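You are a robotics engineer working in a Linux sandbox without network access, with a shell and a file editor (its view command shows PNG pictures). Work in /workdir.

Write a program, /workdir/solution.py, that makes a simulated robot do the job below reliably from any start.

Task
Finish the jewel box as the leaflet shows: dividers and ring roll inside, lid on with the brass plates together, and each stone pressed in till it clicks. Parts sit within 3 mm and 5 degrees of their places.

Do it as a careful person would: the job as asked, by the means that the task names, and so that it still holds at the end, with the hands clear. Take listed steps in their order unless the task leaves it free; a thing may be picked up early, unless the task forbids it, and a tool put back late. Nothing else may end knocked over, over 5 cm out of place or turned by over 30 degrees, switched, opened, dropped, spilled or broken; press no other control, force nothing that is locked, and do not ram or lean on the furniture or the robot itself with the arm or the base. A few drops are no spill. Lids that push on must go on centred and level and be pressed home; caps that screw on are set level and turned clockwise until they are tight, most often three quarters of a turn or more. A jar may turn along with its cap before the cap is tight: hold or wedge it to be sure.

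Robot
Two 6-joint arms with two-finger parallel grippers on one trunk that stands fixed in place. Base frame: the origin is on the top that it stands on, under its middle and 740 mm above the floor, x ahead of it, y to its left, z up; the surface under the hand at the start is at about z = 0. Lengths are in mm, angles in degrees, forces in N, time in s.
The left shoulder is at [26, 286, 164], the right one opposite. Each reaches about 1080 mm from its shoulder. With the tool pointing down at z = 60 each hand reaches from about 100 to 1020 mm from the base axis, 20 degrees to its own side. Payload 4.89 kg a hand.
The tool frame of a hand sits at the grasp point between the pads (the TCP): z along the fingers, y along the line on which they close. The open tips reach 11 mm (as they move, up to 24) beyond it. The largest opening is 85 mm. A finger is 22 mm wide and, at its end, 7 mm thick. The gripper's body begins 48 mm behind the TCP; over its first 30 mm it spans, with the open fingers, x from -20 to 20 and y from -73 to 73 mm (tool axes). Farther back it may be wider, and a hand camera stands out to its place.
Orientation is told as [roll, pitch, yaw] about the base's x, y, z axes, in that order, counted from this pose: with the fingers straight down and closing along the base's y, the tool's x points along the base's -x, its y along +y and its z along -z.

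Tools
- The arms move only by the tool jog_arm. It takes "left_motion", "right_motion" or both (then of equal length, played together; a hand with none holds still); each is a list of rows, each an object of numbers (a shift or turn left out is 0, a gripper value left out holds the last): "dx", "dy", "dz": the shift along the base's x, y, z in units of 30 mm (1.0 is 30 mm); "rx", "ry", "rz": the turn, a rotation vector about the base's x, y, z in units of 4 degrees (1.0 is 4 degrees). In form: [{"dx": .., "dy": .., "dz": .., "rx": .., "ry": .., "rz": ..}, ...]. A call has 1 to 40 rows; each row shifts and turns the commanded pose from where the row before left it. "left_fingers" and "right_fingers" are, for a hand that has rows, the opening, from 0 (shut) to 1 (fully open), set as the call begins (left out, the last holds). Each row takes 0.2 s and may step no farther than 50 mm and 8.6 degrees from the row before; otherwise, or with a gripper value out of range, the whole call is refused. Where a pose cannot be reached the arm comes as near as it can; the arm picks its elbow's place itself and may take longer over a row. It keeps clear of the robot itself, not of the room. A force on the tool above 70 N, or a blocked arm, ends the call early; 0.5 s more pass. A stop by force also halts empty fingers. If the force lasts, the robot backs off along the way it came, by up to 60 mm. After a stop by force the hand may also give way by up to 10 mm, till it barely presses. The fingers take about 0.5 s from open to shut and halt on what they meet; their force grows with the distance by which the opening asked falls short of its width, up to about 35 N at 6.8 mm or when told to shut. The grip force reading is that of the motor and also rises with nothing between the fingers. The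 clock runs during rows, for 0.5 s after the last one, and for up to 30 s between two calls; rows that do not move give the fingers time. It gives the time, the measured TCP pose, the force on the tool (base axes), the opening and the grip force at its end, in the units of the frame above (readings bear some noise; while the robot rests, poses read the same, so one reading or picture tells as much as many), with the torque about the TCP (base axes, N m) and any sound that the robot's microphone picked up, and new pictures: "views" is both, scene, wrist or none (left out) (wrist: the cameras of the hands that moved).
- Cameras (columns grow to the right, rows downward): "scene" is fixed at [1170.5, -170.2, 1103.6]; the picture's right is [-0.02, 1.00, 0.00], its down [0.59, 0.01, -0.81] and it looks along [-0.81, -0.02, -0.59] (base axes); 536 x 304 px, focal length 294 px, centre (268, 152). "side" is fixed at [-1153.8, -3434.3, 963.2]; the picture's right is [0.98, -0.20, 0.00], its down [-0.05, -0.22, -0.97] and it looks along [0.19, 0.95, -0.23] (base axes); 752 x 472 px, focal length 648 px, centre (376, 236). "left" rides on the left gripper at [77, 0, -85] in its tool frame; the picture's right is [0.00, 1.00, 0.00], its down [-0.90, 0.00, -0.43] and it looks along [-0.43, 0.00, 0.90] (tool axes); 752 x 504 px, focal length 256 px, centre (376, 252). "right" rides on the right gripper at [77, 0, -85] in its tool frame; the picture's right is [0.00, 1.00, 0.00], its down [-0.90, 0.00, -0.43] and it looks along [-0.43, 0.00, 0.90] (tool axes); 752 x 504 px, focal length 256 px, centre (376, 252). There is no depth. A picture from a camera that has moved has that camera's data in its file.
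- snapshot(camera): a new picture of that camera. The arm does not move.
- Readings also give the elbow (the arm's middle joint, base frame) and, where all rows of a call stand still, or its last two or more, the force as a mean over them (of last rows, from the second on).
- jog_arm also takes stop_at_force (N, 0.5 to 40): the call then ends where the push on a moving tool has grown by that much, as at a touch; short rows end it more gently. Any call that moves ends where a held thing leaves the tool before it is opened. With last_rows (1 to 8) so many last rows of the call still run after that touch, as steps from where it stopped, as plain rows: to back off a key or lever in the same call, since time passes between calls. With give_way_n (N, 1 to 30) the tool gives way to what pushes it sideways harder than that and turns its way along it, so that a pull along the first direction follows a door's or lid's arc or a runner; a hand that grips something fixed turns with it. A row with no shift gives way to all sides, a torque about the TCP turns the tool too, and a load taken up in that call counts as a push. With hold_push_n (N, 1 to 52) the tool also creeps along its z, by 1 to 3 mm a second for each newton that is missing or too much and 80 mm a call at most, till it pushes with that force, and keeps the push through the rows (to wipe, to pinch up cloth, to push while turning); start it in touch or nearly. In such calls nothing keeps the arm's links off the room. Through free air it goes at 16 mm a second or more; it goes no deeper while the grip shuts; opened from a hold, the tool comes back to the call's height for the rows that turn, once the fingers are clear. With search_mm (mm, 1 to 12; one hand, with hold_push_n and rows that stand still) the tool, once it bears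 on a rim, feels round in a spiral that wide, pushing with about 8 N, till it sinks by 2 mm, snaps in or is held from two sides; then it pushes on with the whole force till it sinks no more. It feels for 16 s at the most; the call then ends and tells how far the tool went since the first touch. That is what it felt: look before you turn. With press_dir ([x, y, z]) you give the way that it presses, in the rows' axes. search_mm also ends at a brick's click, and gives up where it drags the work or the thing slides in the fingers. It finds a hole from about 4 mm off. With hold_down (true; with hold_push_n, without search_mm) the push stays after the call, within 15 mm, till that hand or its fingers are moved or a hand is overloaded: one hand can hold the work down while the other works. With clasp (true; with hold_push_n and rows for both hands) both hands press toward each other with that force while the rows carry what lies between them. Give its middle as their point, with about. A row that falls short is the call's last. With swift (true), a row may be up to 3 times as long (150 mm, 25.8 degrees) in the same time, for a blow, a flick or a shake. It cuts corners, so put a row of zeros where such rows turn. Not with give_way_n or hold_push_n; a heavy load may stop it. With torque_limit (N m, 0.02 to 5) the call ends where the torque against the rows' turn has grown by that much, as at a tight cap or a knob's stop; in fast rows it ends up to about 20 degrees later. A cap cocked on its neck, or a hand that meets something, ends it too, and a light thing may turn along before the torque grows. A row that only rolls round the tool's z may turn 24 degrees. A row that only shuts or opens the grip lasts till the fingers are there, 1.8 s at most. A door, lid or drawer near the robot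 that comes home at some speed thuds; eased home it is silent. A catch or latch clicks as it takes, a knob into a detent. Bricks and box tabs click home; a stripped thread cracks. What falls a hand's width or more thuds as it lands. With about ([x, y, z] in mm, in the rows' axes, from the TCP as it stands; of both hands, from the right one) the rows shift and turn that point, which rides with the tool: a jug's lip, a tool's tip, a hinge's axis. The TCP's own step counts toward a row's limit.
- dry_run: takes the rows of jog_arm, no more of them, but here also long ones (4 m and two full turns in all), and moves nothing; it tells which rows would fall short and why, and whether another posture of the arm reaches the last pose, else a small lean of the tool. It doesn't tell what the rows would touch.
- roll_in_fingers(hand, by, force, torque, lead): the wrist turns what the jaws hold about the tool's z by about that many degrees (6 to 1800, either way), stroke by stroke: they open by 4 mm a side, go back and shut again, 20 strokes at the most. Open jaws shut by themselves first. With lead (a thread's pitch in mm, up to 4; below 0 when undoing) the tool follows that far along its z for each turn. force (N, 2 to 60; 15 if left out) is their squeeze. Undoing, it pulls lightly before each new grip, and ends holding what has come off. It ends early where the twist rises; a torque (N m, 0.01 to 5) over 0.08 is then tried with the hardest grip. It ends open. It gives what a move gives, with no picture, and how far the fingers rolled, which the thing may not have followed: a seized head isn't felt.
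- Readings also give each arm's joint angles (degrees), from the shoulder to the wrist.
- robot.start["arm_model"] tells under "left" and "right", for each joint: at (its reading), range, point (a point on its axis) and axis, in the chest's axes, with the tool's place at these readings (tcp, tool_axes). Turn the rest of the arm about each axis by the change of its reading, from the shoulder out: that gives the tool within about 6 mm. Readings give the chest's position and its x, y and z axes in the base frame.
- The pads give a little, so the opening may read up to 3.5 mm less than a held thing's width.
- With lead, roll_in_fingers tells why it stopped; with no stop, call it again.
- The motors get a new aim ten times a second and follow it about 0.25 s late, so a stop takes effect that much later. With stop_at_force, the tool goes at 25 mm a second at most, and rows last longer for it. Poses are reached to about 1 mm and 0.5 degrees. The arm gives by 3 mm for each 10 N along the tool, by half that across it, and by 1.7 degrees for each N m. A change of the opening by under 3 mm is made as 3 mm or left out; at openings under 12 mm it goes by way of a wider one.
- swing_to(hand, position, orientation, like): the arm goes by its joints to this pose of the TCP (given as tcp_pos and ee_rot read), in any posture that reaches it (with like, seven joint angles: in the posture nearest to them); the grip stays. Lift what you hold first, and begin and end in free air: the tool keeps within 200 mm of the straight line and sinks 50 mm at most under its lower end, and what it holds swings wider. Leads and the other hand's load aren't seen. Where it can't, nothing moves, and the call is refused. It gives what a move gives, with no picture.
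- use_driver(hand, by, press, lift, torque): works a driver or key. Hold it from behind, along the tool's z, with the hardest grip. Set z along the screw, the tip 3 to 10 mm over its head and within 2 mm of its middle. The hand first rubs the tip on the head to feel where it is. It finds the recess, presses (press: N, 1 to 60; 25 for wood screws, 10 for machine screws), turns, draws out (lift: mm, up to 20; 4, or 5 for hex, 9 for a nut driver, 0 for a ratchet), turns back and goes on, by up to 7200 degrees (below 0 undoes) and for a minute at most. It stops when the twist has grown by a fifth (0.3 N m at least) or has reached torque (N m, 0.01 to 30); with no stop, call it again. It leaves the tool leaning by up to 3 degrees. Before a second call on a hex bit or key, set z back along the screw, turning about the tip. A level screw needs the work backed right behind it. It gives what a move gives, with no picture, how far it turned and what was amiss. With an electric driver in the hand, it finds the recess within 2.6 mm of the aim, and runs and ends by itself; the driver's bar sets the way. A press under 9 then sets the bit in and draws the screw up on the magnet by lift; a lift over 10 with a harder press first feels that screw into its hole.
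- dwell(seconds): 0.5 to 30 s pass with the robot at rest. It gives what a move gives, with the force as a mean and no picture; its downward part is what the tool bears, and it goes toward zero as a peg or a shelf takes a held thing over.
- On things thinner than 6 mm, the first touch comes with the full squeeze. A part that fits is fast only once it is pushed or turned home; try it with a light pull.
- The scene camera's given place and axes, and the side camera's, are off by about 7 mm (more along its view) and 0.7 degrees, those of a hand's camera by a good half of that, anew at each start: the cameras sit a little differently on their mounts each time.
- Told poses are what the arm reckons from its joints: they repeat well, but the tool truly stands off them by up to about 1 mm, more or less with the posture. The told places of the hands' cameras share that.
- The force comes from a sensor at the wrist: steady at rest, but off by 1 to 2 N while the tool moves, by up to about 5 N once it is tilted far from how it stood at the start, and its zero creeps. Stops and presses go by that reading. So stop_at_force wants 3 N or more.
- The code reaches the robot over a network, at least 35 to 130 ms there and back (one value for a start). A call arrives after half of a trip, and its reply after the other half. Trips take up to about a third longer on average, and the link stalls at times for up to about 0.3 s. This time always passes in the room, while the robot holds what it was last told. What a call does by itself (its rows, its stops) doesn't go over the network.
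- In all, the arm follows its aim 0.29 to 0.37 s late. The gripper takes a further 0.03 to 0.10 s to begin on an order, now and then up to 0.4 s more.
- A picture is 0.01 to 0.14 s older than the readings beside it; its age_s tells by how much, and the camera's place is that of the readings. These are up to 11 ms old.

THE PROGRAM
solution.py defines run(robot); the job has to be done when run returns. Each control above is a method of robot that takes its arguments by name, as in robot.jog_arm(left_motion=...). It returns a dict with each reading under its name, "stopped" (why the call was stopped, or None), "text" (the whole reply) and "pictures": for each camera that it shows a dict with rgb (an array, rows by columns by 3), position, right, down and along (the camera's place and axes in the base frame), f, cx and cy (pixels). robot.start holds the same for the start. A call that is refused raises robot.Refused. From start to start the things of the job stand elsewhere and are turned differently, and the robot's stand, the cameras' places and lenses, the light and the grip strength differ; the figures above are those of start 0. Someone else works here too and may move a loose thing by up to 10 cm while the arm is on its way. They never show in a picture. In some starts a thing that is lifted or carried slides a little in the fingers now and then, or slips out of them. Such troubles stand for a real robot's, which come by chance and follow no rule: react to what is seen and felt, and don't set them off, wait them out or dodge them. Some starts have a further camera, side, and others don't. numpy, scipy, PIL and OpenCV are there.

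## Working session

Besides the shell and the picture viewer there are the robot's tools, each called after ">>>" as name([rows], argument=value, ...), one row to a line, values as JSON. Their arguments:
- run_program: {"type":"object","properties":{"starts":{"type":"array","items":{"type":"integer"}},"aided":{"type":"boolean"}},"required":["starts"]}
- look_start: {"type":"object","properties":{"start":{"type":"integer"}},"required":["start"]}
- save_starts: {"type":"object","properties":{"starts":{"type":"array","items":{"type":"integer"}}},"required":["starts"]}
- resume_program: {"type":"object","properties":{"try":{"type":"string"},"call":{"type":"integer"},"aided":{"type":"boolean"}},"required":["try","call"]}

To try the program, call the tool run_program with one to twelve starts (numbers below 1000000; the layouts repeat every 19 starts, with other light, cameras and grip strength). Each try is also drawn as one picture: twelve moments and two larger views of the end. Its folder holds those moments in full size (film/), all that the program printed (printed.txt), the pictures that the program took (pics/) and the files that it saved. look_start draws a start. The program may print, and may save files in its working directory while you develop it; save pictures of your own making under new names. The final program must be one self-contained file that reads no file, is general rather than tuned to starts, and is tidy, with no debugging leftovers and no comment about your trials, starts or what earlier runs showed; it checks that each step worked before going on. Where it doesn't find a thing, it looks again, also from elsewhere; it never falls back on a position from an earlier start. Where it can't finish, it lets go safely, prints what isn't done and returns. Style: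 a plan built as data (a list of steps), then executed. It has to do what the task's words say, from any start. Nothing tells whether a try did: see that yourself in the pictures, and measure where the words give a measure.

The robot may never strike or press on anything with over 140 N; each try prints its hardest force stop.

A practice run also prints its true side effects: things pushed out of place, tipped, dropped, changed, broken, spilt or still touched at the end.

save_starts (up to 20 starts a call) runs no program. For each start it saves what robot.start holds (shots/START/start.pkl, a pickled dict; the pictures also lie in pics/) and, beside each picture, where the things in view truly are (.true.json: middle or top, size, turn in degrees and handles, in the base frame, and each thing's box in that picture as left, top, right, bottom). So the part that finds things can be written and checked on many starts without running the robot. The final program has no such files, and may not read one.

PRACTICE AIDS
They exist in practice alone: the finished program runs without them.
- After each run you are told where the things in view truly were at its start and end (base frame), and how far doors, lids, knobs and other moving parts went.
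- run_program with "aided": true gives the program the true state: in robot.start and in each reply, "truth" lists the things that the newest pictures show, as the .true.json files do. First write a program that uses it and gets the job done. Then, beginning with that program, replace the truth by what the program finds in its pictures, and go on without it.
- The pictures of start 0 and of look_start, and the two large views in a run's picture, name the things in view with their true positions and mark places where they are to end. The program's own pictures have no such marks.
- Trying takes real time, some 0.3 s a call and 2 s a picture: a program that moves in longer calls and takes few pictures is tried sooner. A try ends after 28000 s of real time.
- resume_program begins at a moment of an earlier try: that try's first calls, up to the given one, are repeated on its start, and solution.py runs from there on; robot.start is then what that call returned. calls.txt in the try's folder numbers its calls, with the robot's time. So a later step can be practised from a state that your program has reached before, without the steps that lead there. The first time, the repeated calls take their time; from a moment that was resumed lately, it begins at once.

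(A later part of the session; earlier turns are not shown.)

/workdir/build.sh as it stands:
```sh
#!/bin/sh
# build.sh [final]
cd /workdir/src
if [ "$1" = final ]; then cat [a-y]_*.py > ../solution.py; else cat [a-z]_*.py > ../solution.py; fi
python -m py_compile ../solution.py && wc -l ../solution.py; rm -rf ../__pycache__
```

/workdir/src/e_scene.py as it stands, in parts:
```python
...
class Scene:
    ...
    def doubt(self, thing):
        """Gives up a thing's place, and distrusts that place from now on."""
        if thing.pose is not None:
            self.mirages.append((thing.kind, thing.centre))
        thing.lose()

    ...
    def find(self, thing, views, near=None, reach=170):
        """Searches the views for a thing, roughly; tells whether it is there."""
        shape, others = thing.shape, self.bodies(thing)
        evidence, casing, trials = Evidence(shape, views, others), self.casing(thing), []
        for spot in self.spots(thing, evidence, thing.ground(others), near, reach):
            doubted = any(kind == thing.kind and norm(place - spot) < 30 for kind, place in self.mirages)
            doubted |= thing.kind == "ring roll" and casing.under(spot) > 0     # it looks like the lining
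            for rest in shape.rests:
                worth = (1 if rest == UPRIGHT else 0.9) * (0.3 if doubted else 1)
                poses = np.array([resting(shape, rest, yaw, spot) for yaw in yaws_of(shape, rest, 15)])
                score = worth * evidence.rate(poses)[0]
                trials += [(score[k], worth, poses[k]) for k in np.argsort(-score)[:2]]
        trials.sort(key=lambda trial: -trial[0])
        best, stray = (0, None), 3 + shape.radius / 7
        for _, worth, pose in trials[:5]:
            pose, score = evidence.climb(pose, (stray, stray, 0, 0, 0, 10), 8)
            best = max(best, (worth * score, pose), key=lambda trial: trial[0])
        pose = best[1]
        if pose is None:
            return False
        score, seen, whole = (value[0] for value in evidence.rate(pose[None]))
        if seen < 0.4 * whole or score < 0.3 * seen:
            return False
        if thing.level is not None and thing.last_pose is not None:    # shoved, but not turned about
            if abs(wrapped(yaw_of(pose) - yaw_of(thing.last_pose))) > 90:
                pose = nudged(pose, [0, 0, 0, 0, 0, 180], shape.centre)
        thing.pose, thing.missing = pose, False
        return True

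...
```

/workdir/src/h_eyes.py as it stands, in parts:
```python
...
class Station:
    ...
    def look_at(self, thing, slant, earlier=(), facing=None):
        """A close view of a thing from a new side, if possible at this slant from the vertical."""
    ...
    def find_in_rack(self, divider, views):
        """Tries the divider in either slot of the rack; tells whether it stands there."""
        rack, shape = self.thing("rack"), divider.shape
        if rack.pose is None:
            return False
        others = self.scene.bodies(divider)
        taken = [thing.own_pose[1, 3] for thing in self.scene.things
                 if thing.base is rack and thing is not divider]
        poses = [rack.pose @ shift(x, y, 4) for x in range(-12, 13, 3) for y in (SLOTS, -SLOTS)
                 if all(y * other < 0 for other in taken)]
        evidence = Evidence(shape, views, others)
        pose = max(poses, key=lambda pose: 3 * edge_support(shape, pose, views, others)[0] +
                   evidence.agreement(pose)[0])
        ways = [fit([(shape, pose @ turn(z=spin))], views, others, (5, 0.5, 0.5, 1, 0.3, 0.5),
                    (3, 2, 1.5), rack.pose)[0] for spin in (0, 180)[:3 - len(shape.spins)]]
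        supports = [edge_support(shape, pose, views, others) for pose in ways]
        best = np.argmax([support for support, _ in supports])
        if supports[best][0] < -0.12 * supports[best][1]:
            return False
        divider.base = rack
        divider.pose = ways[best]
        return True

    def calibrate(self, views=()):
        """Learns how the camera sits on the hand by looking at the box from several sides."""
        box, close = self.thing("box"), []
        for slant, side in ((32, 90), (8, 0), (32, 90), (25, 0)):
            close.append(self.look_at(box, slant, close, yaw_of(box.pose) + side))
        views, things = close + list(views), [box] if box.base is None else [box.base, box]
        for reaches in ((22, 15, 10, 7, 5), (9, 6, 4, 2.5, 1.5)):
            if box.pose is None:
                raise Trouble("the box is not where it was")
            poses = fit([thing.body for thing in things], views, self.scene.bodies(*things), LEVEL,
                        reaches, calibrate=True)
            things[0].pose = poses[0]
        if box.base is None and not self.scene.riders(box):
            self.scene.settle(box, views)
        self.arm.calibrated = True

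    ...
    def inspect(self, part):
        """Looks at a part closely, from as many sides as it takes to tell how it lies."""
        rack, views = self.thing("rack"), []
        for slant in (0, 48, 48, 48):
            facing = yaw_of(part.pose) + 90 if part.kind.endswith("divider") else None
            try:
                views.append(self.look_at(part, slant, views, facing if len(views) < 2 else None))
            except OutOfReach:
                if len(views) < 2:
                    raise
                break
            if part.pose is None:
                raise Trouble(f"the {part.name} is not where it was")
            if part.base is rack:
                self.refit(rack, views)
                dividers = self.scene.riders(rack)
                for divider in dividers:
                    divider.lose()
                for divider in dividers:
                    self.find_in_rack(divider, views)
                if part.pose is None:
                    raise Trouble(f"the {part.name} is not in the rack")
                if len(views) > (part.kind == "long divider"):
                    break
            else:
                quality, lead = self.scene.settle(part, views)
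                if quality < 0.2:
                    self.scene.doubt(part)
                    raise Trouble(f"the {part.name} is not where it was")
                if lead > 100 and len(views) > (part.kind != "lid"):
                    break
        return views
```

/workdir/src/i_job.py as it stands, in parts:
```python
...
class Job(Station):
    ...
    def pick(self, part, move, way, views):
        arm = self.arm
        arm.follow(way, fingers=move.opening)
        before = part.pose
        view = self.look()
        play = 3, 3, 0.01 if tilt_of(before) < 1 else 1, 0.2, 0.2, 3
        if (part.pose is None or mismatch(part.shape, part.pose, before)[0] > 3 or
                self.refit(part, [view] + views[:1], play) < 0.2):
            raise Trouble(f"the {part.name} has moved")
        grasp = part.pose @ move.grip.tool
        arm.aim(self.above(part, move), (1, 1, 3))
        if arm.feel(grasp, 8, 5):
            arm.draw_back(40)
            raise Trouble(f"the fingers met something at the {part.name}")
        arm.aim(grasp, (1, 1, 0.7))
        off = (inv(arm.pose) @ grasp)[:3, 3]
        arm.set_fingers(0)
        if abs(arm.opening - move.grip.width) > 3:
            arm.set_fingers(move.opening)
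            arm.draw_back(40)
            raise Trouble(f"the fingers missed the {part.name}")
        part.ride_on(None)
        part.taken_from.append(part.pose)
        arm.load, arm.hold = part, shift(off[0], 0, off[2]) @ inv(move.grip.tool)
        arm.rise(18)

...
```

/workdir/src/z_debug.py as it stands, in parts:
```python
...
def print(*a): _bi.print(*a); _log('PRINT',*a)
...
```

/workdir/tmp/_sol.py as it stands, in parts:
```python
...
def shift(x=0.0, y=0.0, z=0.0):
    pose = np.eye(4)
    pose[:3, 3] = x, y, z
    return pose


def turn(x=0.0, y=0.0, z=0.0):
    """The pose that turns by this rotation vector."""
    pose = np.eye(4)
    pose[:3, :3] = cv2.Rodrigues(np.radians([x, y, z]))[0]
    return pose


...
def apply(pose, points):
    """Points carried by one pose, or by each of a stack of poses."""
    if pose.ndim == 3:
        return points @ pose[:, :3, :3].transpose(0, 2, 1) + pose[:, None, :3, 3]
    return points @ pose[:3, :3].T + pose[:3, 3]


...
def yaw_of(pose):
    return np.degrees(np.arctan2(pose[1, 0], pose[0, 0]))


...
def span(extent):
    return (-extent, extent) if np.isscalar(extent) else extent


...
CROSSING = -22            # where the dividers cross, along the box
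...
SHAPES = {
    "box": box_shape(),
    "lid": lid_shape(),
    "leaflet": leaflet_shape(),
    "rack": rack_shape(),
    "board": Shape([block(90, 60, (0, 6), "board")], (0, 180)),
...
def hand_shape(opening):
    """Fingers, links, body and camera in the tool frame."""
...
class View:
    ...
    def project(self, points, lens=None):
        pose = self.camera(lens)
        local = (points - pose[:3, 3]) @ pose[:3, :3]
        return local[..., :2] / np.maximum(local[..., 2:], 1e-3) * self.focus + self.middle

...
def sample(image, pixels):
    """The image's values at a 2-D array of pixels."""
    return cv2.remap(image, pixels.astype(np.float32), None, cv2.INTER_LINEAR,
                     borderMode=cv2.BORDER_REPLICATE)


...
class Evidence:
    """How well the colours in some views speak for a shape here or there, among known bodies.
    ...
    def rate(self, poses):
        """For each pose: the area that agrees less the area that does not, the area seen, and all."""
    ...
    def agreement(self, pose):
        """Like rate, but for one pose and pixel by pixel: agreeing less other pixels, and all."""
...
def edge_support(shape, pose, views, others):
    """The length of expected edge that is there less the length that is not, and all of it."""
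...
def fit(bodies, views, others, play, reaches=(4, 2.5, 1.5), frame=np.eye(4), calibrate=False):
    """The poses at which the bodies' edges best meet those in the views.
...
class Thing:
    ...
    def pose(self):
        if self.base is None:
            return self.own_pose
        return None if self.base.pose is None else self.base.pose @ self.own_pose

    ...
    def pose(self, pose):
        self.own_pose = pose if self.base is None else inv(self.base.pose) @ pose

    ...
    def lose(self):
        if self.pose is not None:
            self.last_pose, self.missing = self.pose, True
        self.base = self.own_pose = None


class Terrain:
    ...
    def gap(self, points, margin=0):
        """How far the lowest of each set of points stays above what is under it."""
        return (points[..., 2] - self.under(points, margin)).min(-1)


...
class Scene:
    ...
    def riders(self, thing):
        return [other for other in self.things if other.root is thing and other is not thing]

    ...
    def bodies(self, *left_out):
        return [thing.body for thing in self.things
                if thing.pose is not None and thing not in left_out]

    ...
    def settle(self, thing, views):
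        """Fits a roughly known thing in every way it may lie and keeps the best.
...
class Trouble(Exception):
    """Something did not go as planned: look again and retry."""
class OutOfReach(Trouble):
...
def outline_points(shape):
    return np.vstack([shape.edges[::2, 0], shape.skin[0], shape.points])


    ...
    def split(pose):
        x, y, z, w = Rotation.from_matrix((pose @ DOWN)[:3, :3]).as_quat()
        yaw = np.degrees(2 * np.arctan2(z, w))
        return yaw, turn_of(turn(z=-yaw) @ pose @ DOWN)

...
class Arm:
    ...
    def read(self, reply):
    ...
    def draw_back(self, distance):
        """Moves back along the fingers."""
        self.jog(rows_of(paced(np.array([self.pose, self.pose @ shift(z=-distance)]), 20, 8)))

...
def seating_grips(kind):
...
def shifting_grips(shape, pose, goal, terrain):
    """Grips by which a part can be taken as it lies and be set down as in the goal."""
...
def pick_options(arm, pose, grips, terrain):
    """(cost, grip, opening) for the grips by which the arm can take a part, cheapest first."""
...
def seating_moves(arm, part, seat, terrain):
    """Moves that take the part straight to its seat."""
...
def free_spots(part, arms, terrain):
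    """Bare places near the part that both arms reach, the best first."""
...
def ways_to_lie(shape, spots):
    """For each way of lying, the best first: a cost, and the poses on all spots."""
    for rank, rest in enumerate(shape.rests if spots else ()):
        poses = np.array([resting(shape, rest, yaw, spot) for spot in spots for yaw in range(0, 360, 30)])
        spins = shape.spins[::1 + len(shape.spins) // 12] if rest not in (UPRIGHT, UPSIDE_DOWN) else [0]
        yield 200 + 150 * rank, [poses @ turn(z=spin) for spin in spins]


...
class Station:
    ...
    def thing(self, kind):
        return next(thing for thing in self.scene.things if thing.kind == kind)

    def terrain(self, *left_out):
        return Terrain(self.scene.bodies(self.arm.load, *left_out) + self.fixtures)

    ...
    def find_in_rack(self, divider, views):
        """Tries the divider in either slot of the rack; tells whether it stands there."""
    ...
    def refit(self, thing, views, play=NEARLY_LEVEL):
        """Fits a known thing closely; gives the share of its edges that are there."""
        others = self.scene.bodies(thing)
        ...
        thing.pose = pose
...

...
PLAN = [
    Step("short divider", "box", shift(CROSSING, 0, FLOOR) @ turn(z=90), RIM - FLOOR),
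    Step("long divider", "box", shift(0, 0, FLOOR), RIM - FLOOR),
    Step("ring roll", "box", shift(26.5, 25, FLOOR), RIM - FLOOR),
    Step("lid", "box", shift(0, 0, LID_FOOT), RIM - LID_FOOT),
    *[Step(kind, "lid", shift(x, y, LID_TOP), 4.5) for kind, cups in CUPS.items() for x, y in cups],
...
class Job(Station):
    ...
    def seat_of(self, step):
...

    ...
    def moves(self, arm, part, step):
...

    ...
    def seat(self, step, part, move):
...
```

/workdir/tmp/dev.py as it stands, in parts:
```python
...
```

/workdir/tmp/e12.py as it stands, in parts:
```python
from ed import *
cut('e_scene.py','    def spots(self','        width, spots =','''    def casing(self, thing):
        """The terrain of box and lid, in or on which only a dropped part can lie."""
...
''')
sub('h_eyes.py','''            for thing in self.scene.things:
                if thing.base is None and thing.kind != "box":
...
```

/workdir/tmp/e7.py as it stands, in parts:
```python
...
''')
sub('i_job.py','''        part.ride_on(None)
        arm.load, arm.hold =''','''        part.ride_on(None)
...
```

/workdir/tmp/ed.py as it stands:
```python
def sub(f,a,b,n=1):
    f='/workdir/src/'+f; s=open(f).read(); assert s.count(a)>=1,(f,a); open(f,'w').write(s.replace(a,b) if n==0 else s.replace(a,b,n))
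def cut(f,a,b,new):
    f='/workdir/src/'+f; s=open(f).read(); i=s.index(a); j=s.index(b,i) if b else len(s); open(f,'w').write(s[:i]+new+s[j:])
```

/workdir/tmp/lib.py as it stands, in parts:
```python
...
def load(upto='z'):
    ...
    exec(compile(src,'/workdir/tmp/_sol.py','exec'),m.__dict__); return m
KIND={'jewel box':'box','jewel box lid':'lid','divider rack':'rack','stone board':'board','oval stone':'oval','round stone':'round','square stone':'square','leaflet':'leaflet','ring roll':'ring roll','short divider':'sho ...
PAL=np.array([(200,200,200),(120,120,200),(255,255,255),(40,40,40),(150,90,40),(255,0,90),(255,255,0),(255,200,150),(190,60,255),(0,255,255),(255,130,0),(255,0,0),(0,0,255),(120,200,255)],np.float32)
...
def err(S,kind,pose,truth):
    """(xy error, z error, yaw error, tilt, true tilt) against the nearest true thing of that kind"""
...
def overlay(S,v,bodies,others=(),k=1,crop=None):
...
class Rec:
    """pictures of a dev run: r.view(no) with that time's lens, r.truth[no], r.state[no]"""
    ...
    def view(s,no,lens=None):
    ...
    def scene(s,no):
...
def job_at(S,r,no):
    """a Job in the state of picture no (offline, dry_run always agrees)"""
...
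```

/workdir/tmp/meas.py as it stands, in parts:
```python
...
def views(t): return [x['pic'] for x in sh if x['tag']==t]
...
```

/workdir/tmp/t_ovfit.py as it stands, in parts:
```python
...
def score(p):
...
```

```bash
cd /workdir/tmp; cat > e13.py <<'EOF'
from ed import *
sub('e_scene.py','''                score = worth * evidence.rate(poses)[0]
                trials += [(score[k], worth, poses[k]) for k in np.argsort(-score)[:2]]
''','''                score, seen, _ = evidence.rate(poses)
                promise = worth * (score + 0.3 * seen)
                trials += [(promise[k], worth, poses[k]) for k in np.argsort(-promise)[:2]]
''')
sub('e_scene.py','in trials[:5]:','in trials[:6]:')
sub('i_job.py','''            arm.draw_back(40)
            raise Trouble(f"the fingers missed''','''            arm.draw_back(40)
            self.scene.doubt(part)
            raise Trouble(f"the fingers missed''')
EOF
python e13.py
export OMP_NUM_THREADS=1; (timeout 560 python t_survey.py 0 2 > s0.txt 2>&1 &) ; timeout 560 python t_survey.py 1 2 > s1.txt 2>&1; sleep 10; sort s0.txt s1.txt | grep -v '\[\] \[\]'; cat s0.txt s1.txt | wc -l; cat t_insp.py | head -40
```

```text
016_start7 ['square:none'] ['square:none']
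34
from lib import *
import sys
S=load(); O=pickle.load(open('insp.pkl','rb')); res={}
for o in O:
    if len(sys.argv)>1 and o['kind'] not in sys.argv[1:]: continue
    vs,sc,part=insp(S,o); q,lead=sc.settle(part,vs); t=o['truth']; tl=S.tilt_of(part.pose); e=np.linalg.norm((part.centre-t['centre'])[:2])
    ok=abs(tl-t['tilt'])<8
    res.setdefault(o['kind'],[]).append((lead if abs(tl-t['tilt'])<45 else -lead,o['id'],q,e,ok,tl,t['tilt']))
for k,v in res.items():
    v.sort(); print(k,len(v),'median lead',round(np.median([x[0] for x in v])),'xy rms',np.sqrt(np.mean([x[3]**2 for x in v])).round(2))
    print('  low:',' '.join(f'{x[1]}:{x[0]:.0f}' for x in v[:8])); print('  bad:',[(x[1],round(x[5]),x[6]) for x in v if not x[4]]); print('  minq',sorted(round(x[2],2) for x in v)[:5])
```

```bash
cd /workdir/tmp; cat > t_rack.py <<'EOF'
from lib import *
import os,re
S=load()
runs=sorted(os.path.basename(d) for d in glob.glob('/workdir/runs/0*_start*') if os.path.exists(d+'/rec.pkl') and os.path.basename(d)[:3]>='015')
for name in runs[int(sys.argv[1])::2]:
    log=open(f'/workdir/runs/{name}/log.txt').read(); r=Rec(S,(int(name[:3]),int(name.split('start')[1]))); out=[]
    for no,nv in sorted({(int(a),int(b)) for a,b in re.findall(r' p(\d+) t\d+\] find_in_rack \w+ divider v([12])',log)}):
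        if not r.truth[no]: continue
        j=job_at(S,r,no); vs=[r.view(n) for n in range(no-nv+1,no+1)]; rack=j.thing('rack'); j.refit(rack,vs); ds=j.scene.riders(rack)
        for d in ds: d.lose()
        for d in ds:
            ok=j.find_in_rack(d,vs); e=err(S,d.kind,d.pose,r.truth[no]) if ok else None
            out.append(f"p{no}{d.kind[0]}:"+('none' if not ok else '?' if e is None else f'{e[0]:.1f}'+'F'*int(abs(e[2])>90)))
    print(name,*out,flush=True)
EOF
export OMP_NUM_THREADS=1; (timeout 560 python t_rack.py 0 > s0.txt 2>&1 &) ; timeout 560 python t_rack.py 1 > s1.txt 2>&1; sleep 10; sort s0.txt s1.txt | awk 'NF>1'
```

```text
015_start1 p9l:0.9 p9s:1.1 p13l:1.1 p14l:1.1
015_start12 p9l:1.2 p9s:1.2 p13l:0.8 p14l:0.8
015_start13 p9l:1.0 p9s:0.6 p13l:1.0 p14l:0.6
015_start4 p9l:0.6 p9s:0.2 p13l:0.3 p14l:0.2
015_start8 p9l:0.4 p9s:0.4 p13l:0.7F p14l:0.8
015_start9 p9l:0.8 p9s:0.4 p13l:1.1F p14l:0.9
016_start10 p9l:0.3 p9s:0.5 p13l:0.4F p14l:0.5
016_start11 p9l:0.7 p9s:1.1 p13l:0.8 p14l:0.8
016_start2 p9l:1.2 p9s:0.3 p13l:1.1 p14l:1.2
016_start3 p9l:0.3 p9s:0.2 p13l:0.4 p14l:0.4
016_start5 p9l:1.2 p9s:1.0 p13l:1.1F p14l:1.1
016_start6 p9l:0.6 p9s:0.7 p13l:0.7 p14l:0.5
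016_start7 p9l:0.8 p9s:0.5 p13l:0.4 p14l:0.3
017_start0 p9l:0.7 p9s:0.3 p13l:0.5 p14l:0.6
017_start13 p9l:1.1 p9s:0.9 p13l:0.5 p14l:0.5F
017_start14 p9l:0.8 p9s:0.6 p13l:0.9F p14l:0.9
017_start15 p9l:0.4 p9s:0.6 p13l:0.3F p14l:0.5
017_start16 p9l:0.6 p9s:1.1 p13l:0.9F p14l:1.0
017_start17 p9l:0.9 p9s:0.5 p13l:0.6 p14l:0.7
017_start18 p9l:0.7 p9s:0.9 p13l:0.8F p14l:0.6
018_start11 p9l:0.7 p9s:1.1 p13l:0.8F p14l:0.8
018_start14 p9l:1.2 p9s:1.1 p13l:0.8 p14l:0.8
018_start15 p9l:0.4 p9s:0.6 p13l:0.4F p14l:0.5
019_start14 p9l:0.9 p9s:0.7 p13l:0.6F p14l:0.8
021_start0 p9l:0.4 p9s:0.3 p33l:0.3F p34l:0.3F
021_start16 p9l:0.9 p9s:1.4
021_start3 p9l:0.6 p9s:0.0 p26l:0.6F p27l:0.7
022_start0 p9l:0.6 p9s:0.3 p28l:0.7F p29l:0.5
022_start3 p9l:0.6 p9s:0.1 p27l:0.4F p28l:0.5
022_start6 p9l:0.5F p9s:0.3 p33l:0.1F p34l:0.5
022_start7 p9l:0.8 p9s:0.3 p30l:0.4 p31l:0.3
023_start0 p9l:0.6F p9s:0.4
023_start16 p9l:0.9 p9s:1.3
023_start3 p9l:0.6 p9s:0.1
```

```bash
cd /workdir/tmp; grep -h "find_in_rack long divider v2" ../runs/017_start13/log.txt ../runs/021_start0/log.txt | cut -c1-160; cat > t_y.py <<'EOF'
from lib import *
S=load(); ims=[]
for run,no in (((17,13),14),((21,0),34),((17,14),14),((16,10),14)):
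    r=Rec(S,run); j=job_at(S,r,no); vs=[r.view(n) for n in (no-1,no)]; rack=j.thing('rack'); j.refit(rack,vs); d=j.thing('long divider')
    true=r.true(no,'long divider')[0]; oth=j.scene.bodies(d); ev=S.Evidence(d.shape,vs,oth); res=[]
    for spin in (0,180):
        p=S.fit([(d.shape,true@S.turn(z=spin))],vs,oth,(5,.5,.5,1,.3,.5),(3,2,1.5),rack.pose)[0]
        res.append([np.round(S.edge_support(d.shape,p,[v],oth),1).tolist() for v in vs]+[np.round(ev.agreement(p)).tolist()])
        ims.append(overlay(S,vs[1],[(d.shape,p)],oth,k=3,crop=110)[180:480] if spin else cv2.resize(overlay(S,vs[1],[(S.SHAPES['round'],S.shift(*d.centre)@S.shift(z=-8))],oth,k=3,crop=110)[180:480],None,fx=1,fy=1))
    print(run,res)
cv2.imwrite('/workdir/tmp/o1.png',np.vstack([np.hstack(ims[k:k+2]) for k in range(0,8,2)])[...,::-1])
EOF
OMP_NUM_THREADS=1 python t_y.py
```

```text
[54 p14 t97] find_in_rack long divider v2 True [366.7, 344.5, 17.1] y88.6 T1.3 ERR [-0.3, 0.5, 0.1] y179.6 trueT0
[186 p34 t290] find_in_rack long divider v2 True [443.7, 300.1, 17.5] y74.2 T0.4 ERR [-0.3, 0.1, 0.5] y-179.8 trueT0
(17, 13) [[[401.6, 726.2], [260.2, 549.4], [2041.0, 7320.0]], [[262.2, 479.6], [221.1, 543.0], [1982.0, 7344.0]]]
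(21, 0) [[[269.6, 484.1], [248.6, 548.7], [2159.0, 7680.0]], [[269.7, 484.1], [238.0, 542.5], [2121.0, 7696.0]]]
(17, 14) [[[265.7, 455.2], [257.6, 515.7], [2013.0, 6928.0]], [[267.4, 455.1], [241.0, 520.9], [1970.0, 6944.0]]]
(16, 10) [[[379.8, 676.7], [288.4, 514.4], [2294.0, 6752.0]], [[382.8, 677.4], [273.0, 514.9], [2248.0, 6764.0]]]
```

View /workdir/tmp/o1.png

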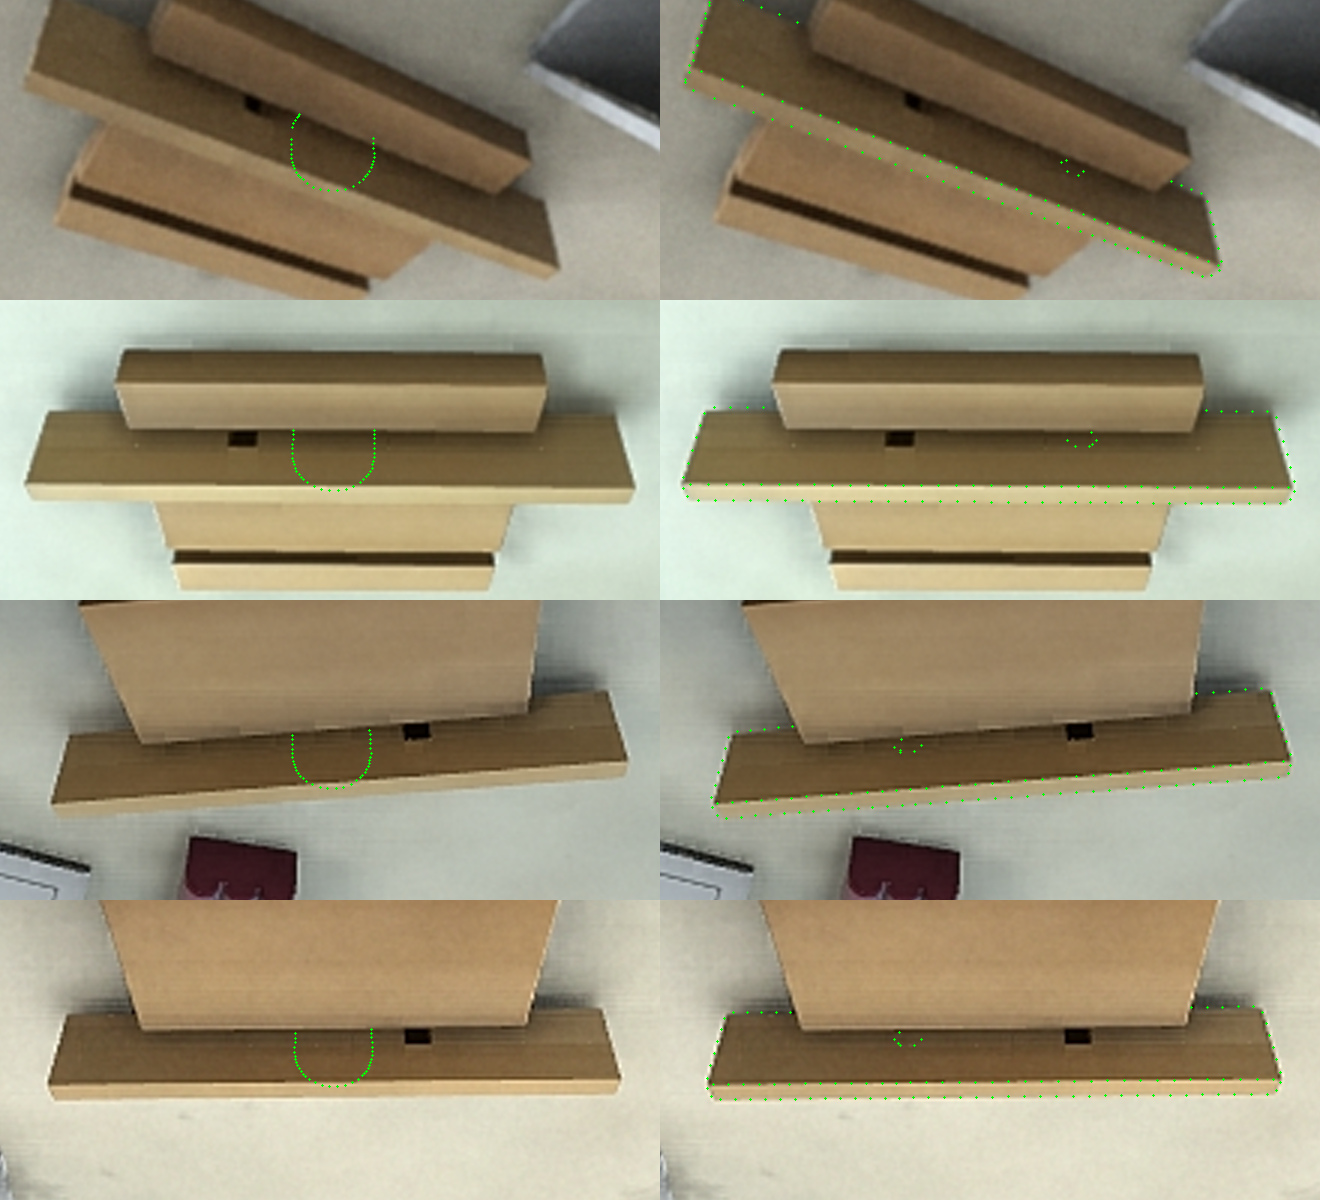

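```bash
cd /workdir/tmp; cat > e14.py <<'EOF'
from ed import *
cut('h_eyes.py','        ways = [fit([(shape, pose @ turn(z=spin))]','    def calibrate(','''        pose = fit([(shape, pose)], views, others, (5, 0.5, 0.5, 1, 0.3, 0.5), (3, 2, 1.5), rack.pose)[0]
        support, length = edge_support(shape, pose, views, others)
        if support < -0.12 * length:
            return False
        divider.base = rack
        divider.pose = pose
        return True

    @staticmethod
    def find_notch(divider, view):
        """Tells whether the notch shows, dark over the slot's edge; that decides which end is which."""
        face = 3 * np.sign(apply(inv(divider.pose), view.eye)[1])
        patches = np.array([list(product((x - 2, x, x + 2), [face], (10, 11.5))) for x in span(-CROSSING)])
        here, opposite = sample(view.colours, view.project(apply(divider.pose, patches)))[..., 0].mean(1)
        if opposite < here:
            divider.pose = divider.pose @ turn(z=180)
        return abs(here - opposite) > 0.3

''')
sub('h_eyes.py','''                if len(views) > (part.kind == "long divider"):
''','''                if part.kind == "short divider" or (slant and self.find_notch(part, views[-1])):
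''')
sub('h_eyes.py','''            facing = yaw_of(part.pose) + 90 if part.kind.endswith("divider") else None
            try:
                views.append(self.look_at(part, slant, views, facing if len(views) < 2 else None))
''','''            broadside = part.base is rack or (part.kind.endswith("divider") and len(views) < 2)
            try:
                views.append(self.look_at(part, slant, views, yaw_of(part.pose) + 90 if broadside else None))
''')
EOF
python e14.py
python - <<'EOF'
s=open('t_rack.py').read()
s=s.replace("v([12])","v([2])").replace("ok=j.find_in_rack(d,vs); ","ok=j.find_in_rack(d,vs); f=3*np.sign(S.apply(S.inv(d.pose),vs[-1].eye)[1]); pt=np.array([list(S.product((x-2,x,x+2),[f],(10,11.5))) for x in (-22,22)]); out.append(S.sample(vs[-1].colours,vs[-1].project(S.apply(d.pose,pt)))[...,0].mean(1).round(2)); out.append(j.find_notch(d,vs[-1])); ")
open('t_rack2.py','w').write(s)
EOF
export OMP_NUM_THREADS=1; (timeout 560 python t_rack2.py 0 > s0.txt 2>&1 &) ; timeout 560 python t_rack2.py 1 > s1.txt 2>&1; sleep 10; sort s0.txt s1.txt | awk 'NF>1'
```

```text
015_start1 [-1.15 -2.58] True p14l:1.1
015_start12 [-0.98 -2.32] True p14l:0.8
015_start13 [-1.13 -1.85] True p14l:0.6
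015_start4 [-1.08 -2.75] True p14l:0.3
015_start8 [-0.84 -2.52] True p14l:0.8
015_start9 [-0.88 -2.36] True p14l:0.9
016_start10 [-1.1 -2.6] True p14l:0.5
016_start11 [-1.11 -2.54] True p14l:0.8
016_start2 [-0.87 -2.38] True p14l:1.2
016_start3 [-0.79 -2.3 ] True p14l:0.4
016_start5 [-1.04 -2.37] True p14l:1.0
016_start6 [-1.15 -2.59] True p14l:0.6
016_start7 [-0.84 -1.86] True p14l:0.3
017_start0 [-0.67 -2.28] True p14l:0.6
017_start13 [-1.14 -1.91] True p14l:0.5
017_start14 [-1.01 -2.63] True p14l:0.8
017_start15 [-1.12 -2.58] True p14l:0.5
017_start16 [-0.94 -2.16] True p14l:1.0
017_start17 [-0.86 -2.05] True p14l:0.6
017_start18 [-1.07 -2.45] True p14l:0.6
018_start11 [-1.12 -2.49] True p14l:0.8
018_start14 [-1.02 -2.73] True p14l:0.8
018_start15 [-1.12 -2.49] True p14l:0.5
019_start14 [-0.99 -2.68] True p14l:0.8
021_start0 [-1.15 -2.47] True p34l:0.3
021_start3 [-0.8  -2.36] True p27l:0.7
022_start0 [-1.12 -2.33] True p29l:0.5
022_start3 [-0.73 -2.23] True p28l:0.5
022_start6 [-1.15 -2.5 ] True p34l:0.6
022_start7 [-0.77 -1.89] True p31l:0.3
```

```bash
cd /workdir; ./build.sh
```

```text
2040 ../solution.py
```

>>> run_program(starts=[0,3,16], aided=true)

```text
start 0: the program ran to its end; ended at 1695 s after 1091 calls; force stops 0; side effects: none; picture: runs/024_start0/film.png
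truly, at the start (base frame, mm): jewel box middle [365.0, 87.0, 21.0], turned -160.0 degrees; short divider middle [394.0, 314.0, 17.0], turned -106.0 degrees; long divider middle [444.0, 300.0, 17.0], turned -106.0 degrees; ring roll middle [194.0, 144.0, 12.0], turned 101.0 degrees; jewel box lid middle [435.0, -199.0, 23.0], turned -92.0 degrees; oval stone middle [413.0, -333.0, 8.0], turned -126.0 degrees; leaflet middle [611.0, 0.0, 133.0], turned -88.0 degrees; scrap tray middle [415.0, -590.0, 11.0], turned -90.0 degrees; divider rack middle [419.0, 307.0, 6.0], turned -106.0 degrees; leaflet middle [617.0, -790.0, 133.0], turned -90.0 degrees
truly, at the end (base frame, mm): jewel box middle [366.0, 89.0, 21.0], turned -160.0 degrees; ring roll middle [349.0, 55.0, 20.0], turned 21.0 degrees; jewel box lid middle [366.0, 89.0, 58.0], turned -160.0 degrees; oval stone middle [315.0, 70.0, 60.0], turned -158.0 degrees; oval stone middle [418.0, 109.0, 60.0], turned 20.0 degrees; round stone middle [352.0, 50.0, 60.0], turned -114.0 degrees; round stone middle [403.0, 69.0, 60.0], turned -161.0 degrees; square stone middle [339.0, 77.0, 59.0], turned 22.0 degrees; square stone middle [176.0, -109.0, 7.0], turned -130.0 degrees; divider rack middle [419.0, 307.0, 6.0], turned -106.0 degrees
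short divider: dropped on purpose
long divider: dropped on purpose
long divider: the fingers met something at the long divider
long divider: the fingers met something at the long divider
ring roll: dropped on purpose
lid: dropped on purpose
oval: dropped on purpose
round: dropped on purpose
square: dropped on purpose
square: the square stone is out of reach
square: the square stone is out of reach
square: the square stone is out of reach
square: the square stone is out of reach
square: the square stone is out of reach
square: the square stone is out of reach
square: the square stone is out of reach
square: the square stone is out of reach
square: the square stone is out of reach
square: the square stone is out of reach
square: the square stone is out of reach
square: the square stone is out of reach
square: the square stone is out of reach
square: the square stone is out of reach
square: the square stone is out of reach
square: the square stone is out of reach
square: the square stone is out of reach
square: the square stone is out of reach
square: the square stone is out of reach
square: the square stone is out of reach
square: the square stone is out of reach
square: the square stone is out of reach
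square: the square stone is out of reach
square: the square stone is out of reach
square: the square stone is out of reach
square: the square stone is out of reach
square: the square stone is out of reach
square: the square stone is out of reach
square: the square stone is out of reach
square: the square stone is out of reach
square: the square stone is out of reach
square: the square stone is out of reach
square: the square stone is out of reach
square: the square stone is out of reach
square: the square stone is out of reach
square: the square stone is out of reach
square: the square stone is out of reach
square: the square stone is out of reach
square: the square stone is out of reach
Not done: square, square

start 3: the program ran to its end; ended at 435 s after 311 calls; force stops 0; side effects: none; picture: runs/024_start3/film.png
truly, at the start (base frame, mm): jewel box middle [195.0, 176.0, 21.0], turned 93.0 degrees; short divider middle [324.0, 39.0, 17.0], turned -104.0 degrees; long divider middle [374.0, 26.0, 17.0], turned -104.0 degrees; ring roll middle [206.0, -17.0, 12.0], turned 32.0 degrees; jewel box lid middle [420.0, -261.0, 23.0], turned 95.0 degrees; oval stone middle [339.0, -80.0, 8.0], turned 14.0 degrees; round stone middle [151.0, -222.0, 8.0], turned -10.0 degrees; square stone middle [449.0, -55.0, 7.0], turned 152.0 degrees; square stone middle [357.0, -144.0, 7.0], turned -53.0 degrees; leaflet middle [605.0, -32.0, 133.0], turned -87.0 degrees; divider rack middle [349.0, 32.0, 6.0], turned -104.0 degrees; scrap tray middle [415.0, -690.0, 11.0], turned -90.0 degrees
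truly, at the end (base frame, mm): jewel box middle [195.0, 176.0, 21.0], turned 93.0 degrees; short divider middle [197.0, 153.0, 21.0], turned -177.0 degrees; long divider middle [182.0, 178.0, 48.0], turned 96.0 degrees; ring roll middle [206.0, -17.0, 12.0], turned 32.0 degrees; jewel box lid middle [420.0, -261.0, 23.0], turned 95.0 degrees; oval stone middle [339.0, -80.0, 8.0], turned 14.0 degrees; oval stone middle [123.0, -88.0, 8.0], turned 39.0 degrees; round stone middle [151.0, -222.0, 8.0], turned -10.0 degrees; square stone middle [449.0, -55.0, 7.0], turned 152.0 degrees; square stone middle [357.0, -144.0, 7.0], turned -53.0 degrees
short divider: dropped on purpose
long divider: dropped on purpose
long divider: the long divider is not where it was
long divider: the long divider is not where it was
long divider: the long divider is not where it was
long divider: the long divider is not where it was
long divider: the long divider is not where it was
long divider: the long divider is not where it was
long divider: the long divider is not where it was
long divider: the long divider is not where it was
long divider: the long divider is not where it was
long divider: the long divider is not where it was
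long divider: the long divider is not where it was
long divider: the long divider is not where it was
long divider: the long divider is not where it was
long divider: the long divider is not where it was
long divider: the long divider is not where it was
long divider: the long divider is not where it was
long divider: the long divider is not where it was
long divider: the long divider is not where it was
long divider: the long divider is not where it was
Not done: long divider, ring roll, lid, oval, oval, round, round, square, square

start 16: the program ran to its end; ended at 964 s after 663 calls; force stops 0; side effects: none; picture: runs/024_start16/film.png
truly, at the start (base frame, mm): jewel box middle [247.0, 65.0, 21.0], turned -93.0 degrees; short divider middle [359.0, 161.0, 17.0], turned -81.0 degrees; long divider middle [411.0, 169.0, 17.0], turned -81.0 degrees; ring roll middle [87.0, 265.0, 12.0], turned -73.0 degrees; jewel box lid middle [380.0, -319.0, 23.0], turned 83.0 degrees; oval stone middle [192.0, -353.0, 8.0], turned -48.0 degrees; round stone middle [353.0, -83.0, 8.0], turned -53.0 degrees; round stone middle [393.0, 42.0, 8.0], turned -4.0 degrees; leaflet middle [565.0, -91.0, 133.0], turned -89.0 degrees; divider rack middle [385.0, 165.0, 6.0], turned -81.0 degrees; stone board middle [223.0, -240.0, 3.0], turned -90.0 degrees; scrap tray middle [365.0, -640.0, 11.0], turned -90.0 degrees
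truly, at the end (base frame, mm): jewel box middle [248.0, 68.0, 21.0], turned -94.0 degrees; short divider middle [250.0, 90.0, 21.0], turned -4.0 degrees; long divider middle [249.0, 68.0, 21.0], turned -94.0 degrees; jewel box lid middle [248.0, 68.0, 58.0], turned -94.0 degrees; oval stone middle [252.0, 123.0, 60.0], turned 87.0 degrees; oval stone middle [245.0, 14.0, 60.0], turned -94.0 degrees; round stone middle [282.0, 93.0, 60.0], turned -46.0 degrees; round stone middle [279.0, 39.0, 60.0], turned -169.0 degrees; square stone middle [215.0, 44.0, 59.0], turned 176.0 degrees; square stone middle [218.0, 97.0, 59.0], turned -4.0 degrees
short divider: dropped on purpose
long divider: dropped on purpose
ring roll: dropped on purpose
lid: dropped on purpose
lid: the lid is not where it was
oval: dropped on purpose
round: the round stone is not where it was
round: dropped on purpose
round: the round stone is out of reach
square: dropped on purpose
The box is finished.
```

```bash
cd /workdir/tmp; grep -n -A14 "SABOTAGE square" ../runs/024_start0/log.txt | cut -c1-190; echo; grep -A22 "SABOTAGE long" ../runs/024_start3/log.txt | cut -c1-190
```

```text
268:[679 p118 t999] SABOTAGE square [ 10. -34.  60.] [ 0. -0.  0.]
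269-[680 p118 t1001] PRINT square: dropped on purpose
270-[683 p119 t1003] find square v1 True [338.9, 77.3, 58.9] y22.4 T0.0 ERR [-0.1, 0.3, -0.1] y0.4 trueT0
271-[686 p120 t1005] settle square v1 [ 0.97 22.61] [339.2, 77.1, 58.9] y22.5 T0.0 ERR [0.2, 0.1, -0.1] y0.5 trueT0
272-[689 p121 t1007] settle square v2 [  0.9  299.68] [339.1, 77.3, 60.4] y22.5 T2.0 ERR [0.1, 0.3, 1.4] y0.5 trueT0
273-[691 p121 t1013] PRINT square: the square stone is out of reach
274-[698 p122 t1030] settle square v1 [ 0.97 11.3 ] [339.7, 76.8, 58.9] y21.9 T180.0 ERR [0.7, -0.2, -0.1] y-0.1 trueT0
275-[701 p123 t1032] settle square v2 [  0.98 330.22] [339.7, 76.9, 59.6] y23.1 T2.0 ERR [0.7, -0.1, 0.6] y1.1 trueT0
276-[703 p123 t1036] PRINT square: the square stone is out of reach
277-[706 p124 t1039] settle square v1 [ 0.97 12.6 ] [339.5, 77.0, 58.9] y22.1 T180.0 ERR [0.5, -0.0, -0.1] y0.1 trueT0
278-[709 p125 t1042] settle square v2 [ 0.94 14.26] [339.5, 77.0, 58.9] y22.6 T180.0 ERR [0.5, 0.0, -0.1] y0.6 trueT0
279-[712 p126 t1046] settle square v3 [  0.9  151.71] [339.8, 76.9, 58.9] y22.5 T0.0 ERR [0.8, -0.1, -0.1] y0.5 trueT0
280-[714 p126 t1051] PRINT square: the square stone is out of reach
281-[721 p127 t1068] settle square v1 [ 0.94 38.73] [339.6, 77.0, 61.4] y22.1 T175.0 ERR [0.6, -0.0, 2.4] y0.1 trueT0
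282-[724 p128 t1071] settle square v2 [  0.91 220.76] [339.2, 77.3, 60.2] y21.5 T2.2 ERR [0.2, 0.3, 1.2] y-0.5 trueT0

[137 p27 t247] SABOTAGE long divider [-12.  13.  64.] [-0. -0.  3.]
[138 p27 t249] PRINT long divider: dropped on purpose
[141 p28 t251] find long divider v1 True [181.0, 173.5, 20.6] y96.0 T0.0 ERR [-1.0, -4.5, -27.4] y-0.0 trueT5
[144 p29 t255] settle long divider v1 [   0.64 2713.89] [182.7, 171.0, 62.1] y-84.2 T175.1 ERR [0.7, -7.0, 14.1] y179.8 trueT5
[147 p30 t258] settle long divider v2 [0.   2.18] [184.9, 164.3, -22.1] y146.2 T170.9 ERR [2.9, -13.7, -70.1] y50.2 trueT5
[147 p30 t258] PRINT long divider: the long divider is not where it was
[150 p31 t261] find long divider v1 True [180.0, 200.1, 79.6] y96.6 T90.0 ERR [-2.0, 22.1, 31.6] y0.6 trueT5
[153 p32 t264] settle long divider v1 [  0.57 431.09] [180.8, 188.7, 69.8] y-84.2 T178.6 ERR [-1.2, 10.7, 21.8] y179.8 trueT5
[156 p33 t267] settle long divider v2 [0.   0.53] [182.5, 183.1, -25.9] y137.1 T88.4 ERR [0.5, 5.1, -73.9] y41.1 trueT5
[156 p33 t267] PRINT long divider: the long divider is not where it was
[159 p34 t271] find long divider v1 True [181.5, 173.3, 20.6] y95.3 T0.0 ERR [-0.5, -4.7, -27.4] y-0.7 trueT5
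[162 p35 t273] settle long divider v1 [ 0.6  21.64] [182.6, 179.7, 62.3] y95.8 T4.6 ERR [0.6, 1.7, 14.3] y-0.2 trueT5
[165 p36 t277] settle long divider v2 [0. 0.] [182.3, 180.0, -20.0] y138.3 T87.7 ERR [0.3, 2.0, -68.0] y42.3 trueT5
[165 p36 t277] PRINT long divider: the long divider is not where it was
[168 p37 t280] find long divider v1 True [180.9, 181.3, 20.6] y-85.1 T0.0 ERR [-1.1, 3.3, -27.4] y178.9 trueT5
[171 p38 t283] settle long divider v1 [  0.55 149.44] [181.6, 185.2, 62.9] y95.8 T4.1 ERR [-0.4, 7.2, 14.9] y-0.2 trueT5
[174 p39 t286] settle long divider v2 [0. 0.] [181.8, 180.6, -23.3] y-42.4 T89.9 ERR [-0.2, 2.6, -71.3] y-138.4 trueT5
[174 p39 t286] PRINT long divider: the long divider is not where it was
[177 p40 t289] find long divider v1 True [181.1, 180.2, 20.6] y-84.8 T0.0 ERR [-0.9, 2.2, -27.4] y179.2 trueT5
[180 p41 t292] settle long divider v1 [  0.55 200.45] [181.9, 184.8, 62.7] y-84.2 T4.3 ERR [-0.1, 6.8, 14.7] y179.8 trueT5
[183 p42 t295] settle long divider v2 [0. 0.] [177.1, 180.2, -27.1] y136.4 T90.6 ERR [-4.9, 2.2, -75.1] y40.4 trueT5
[183 p42 t295] PRINT long divider: the long divider is not where it was
[186 p43 t299] find long divider v1 True [183.4, 176.7, 20.6] y-84.2 T0.0 ERR [1.4, -1.3, -27.4] y179.8 trueT5
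```

```bash
cd /workdir/tmp; cat > t_y.py <<'EOF'
from lib import *
S=load()
r=Rec(S,(24,0)); j=job_at(S,r,123); step=S.PLAN[-2]
part=min([t for t in j.scene.things if t.kind=='square'],key=lambda t:np.linalg.norm(t.centre-[339,77,59])); vs=[r.view(n) for n in (122,123)]
j.scene.settle(part,vs); lid=j.thing('lid'); print((S.inv(lid.pose)@part.pose).round(2))
ter=j.terrain(part); seat=j.seat_of(step)
for arm in j.arms:
    print('picks',len(S.pick_options(arm,part.pose,S.seating_grips(part.kind),ter)),'seating',len(S.seating_moves(arm,part,seat,ter)), 'all',len(list(j.moves(arm,part,step))))
for g in S.seating_grips('square'):
    pts=S.apply(part.pose@g.tool,S.outline_points(S.hand_shape(27))); print([ter.gap(pts,m).round(1) for m in (0,1,4)], [ter.gap(S.apply(seat@g.tool,S.outline_points(S.hand_shape(27))),m).round(1) for m in (0,1,4)])
spots=S.free_spots(part,j.arms,ter)
for det,variants in S.ways_to_lie(part.shape,spots):
    for goals in variants:
        gr=S.shifting_grips(part.shape,part.pose,goals[0],ter); print(det,len(gr),len(S.pick_options(j.arm,part.pose,gr,ter)))
cv2.imwrite('o1.png',np.hstack([overlay(S,v,[part.body],j.scene.bodies(part),k=4,crop=75) for v in vs])[...,::-1])
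EOF
OMP_NUM_THREADS=1 python t_y.py | sed 's/np.float64//g'; sed -n 262,269p ../runs/024_start0/log.txt | cut -c1-200; python - <<'EOF'
import pickle
st,rec=pickle.load(open('/workdir/runs/024_start0/rec.pkl','rb')); n=0
for name,kw,r in rec:
    if isinstance(r,dict):
        n+=1
        if 679<=n<=684: print(n,name,r.get('heard'))
EOF
```

```text
[[-1.000e+00  5.000e-02  3.000e-02  2.882e+01]
 [-4.000e-02 -1.000e+00  1.000e-02  3.520e+00]
 [ 3.000e-02  1.000e-02  1.000e+00  1.777e+01]
 [ 0.000e+00  0.000e+00  0.000e+00  1.000e+00]]
picks 0 seating 0 all 0
picks 0 seating 0 all 0
[(-8.5), (-9.2), (-10.6)] [(5.0), (5.0), (0.5)]
[(-8.5), (-9.2), (-10.7)] [(5.0), (0.6), (0.5)]
[(-21.5), (-22.4), (-22.5)] [(4.1), (0.6), (0.5)]
[(-20.6), (-21.3), (-22.5)] [(5.0), (0.6), (0.5)]
200 0 0
350 0 0
350 0 0
350 0 0
350 0 0
500 0 0
[664 p115 t984] perform round True ==========
[667 p116 t986] settle square v1 [0.88 6.73] [330.8, -34.1, 7.0] y4.9 T180.0 ERR [-0.2, -0.1, -0.0] y0.9 trueT0
[670 p117 t988] settle square v2 [  0.79 230.8 ] [330.9, -33.9, 7.0] y4.4 T0.0 ERR [-0.1, 0.1, 0.0] y0.4 trueT0
[672 p117 t988] choose_move square right cost 14 final True open 37 tooltilt 0
[674 p118 t991] refit square 0.71 [330.9, -33.9, 7.0] y4.3 T0.0 ERR [-0.1, 0.1, 0.0] y0.3 trueT0
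[675 p118 t994]    jog {'stop_at_force': 8} [331.6, -33.9, 30.1] F [-0.8, 0.5, 0.3] w 37.8   
[679 p118 t999] SABOTAGE square [ 10. -34.  60.] [ 0. -0.  0.]
[680 p118 t1001] PRINT square: dropped on purpose
679 jog_arm None
680 jog_arm None
681 dry_run None
682 jog_arm None
683 snapshot None
684 dry_run None
```

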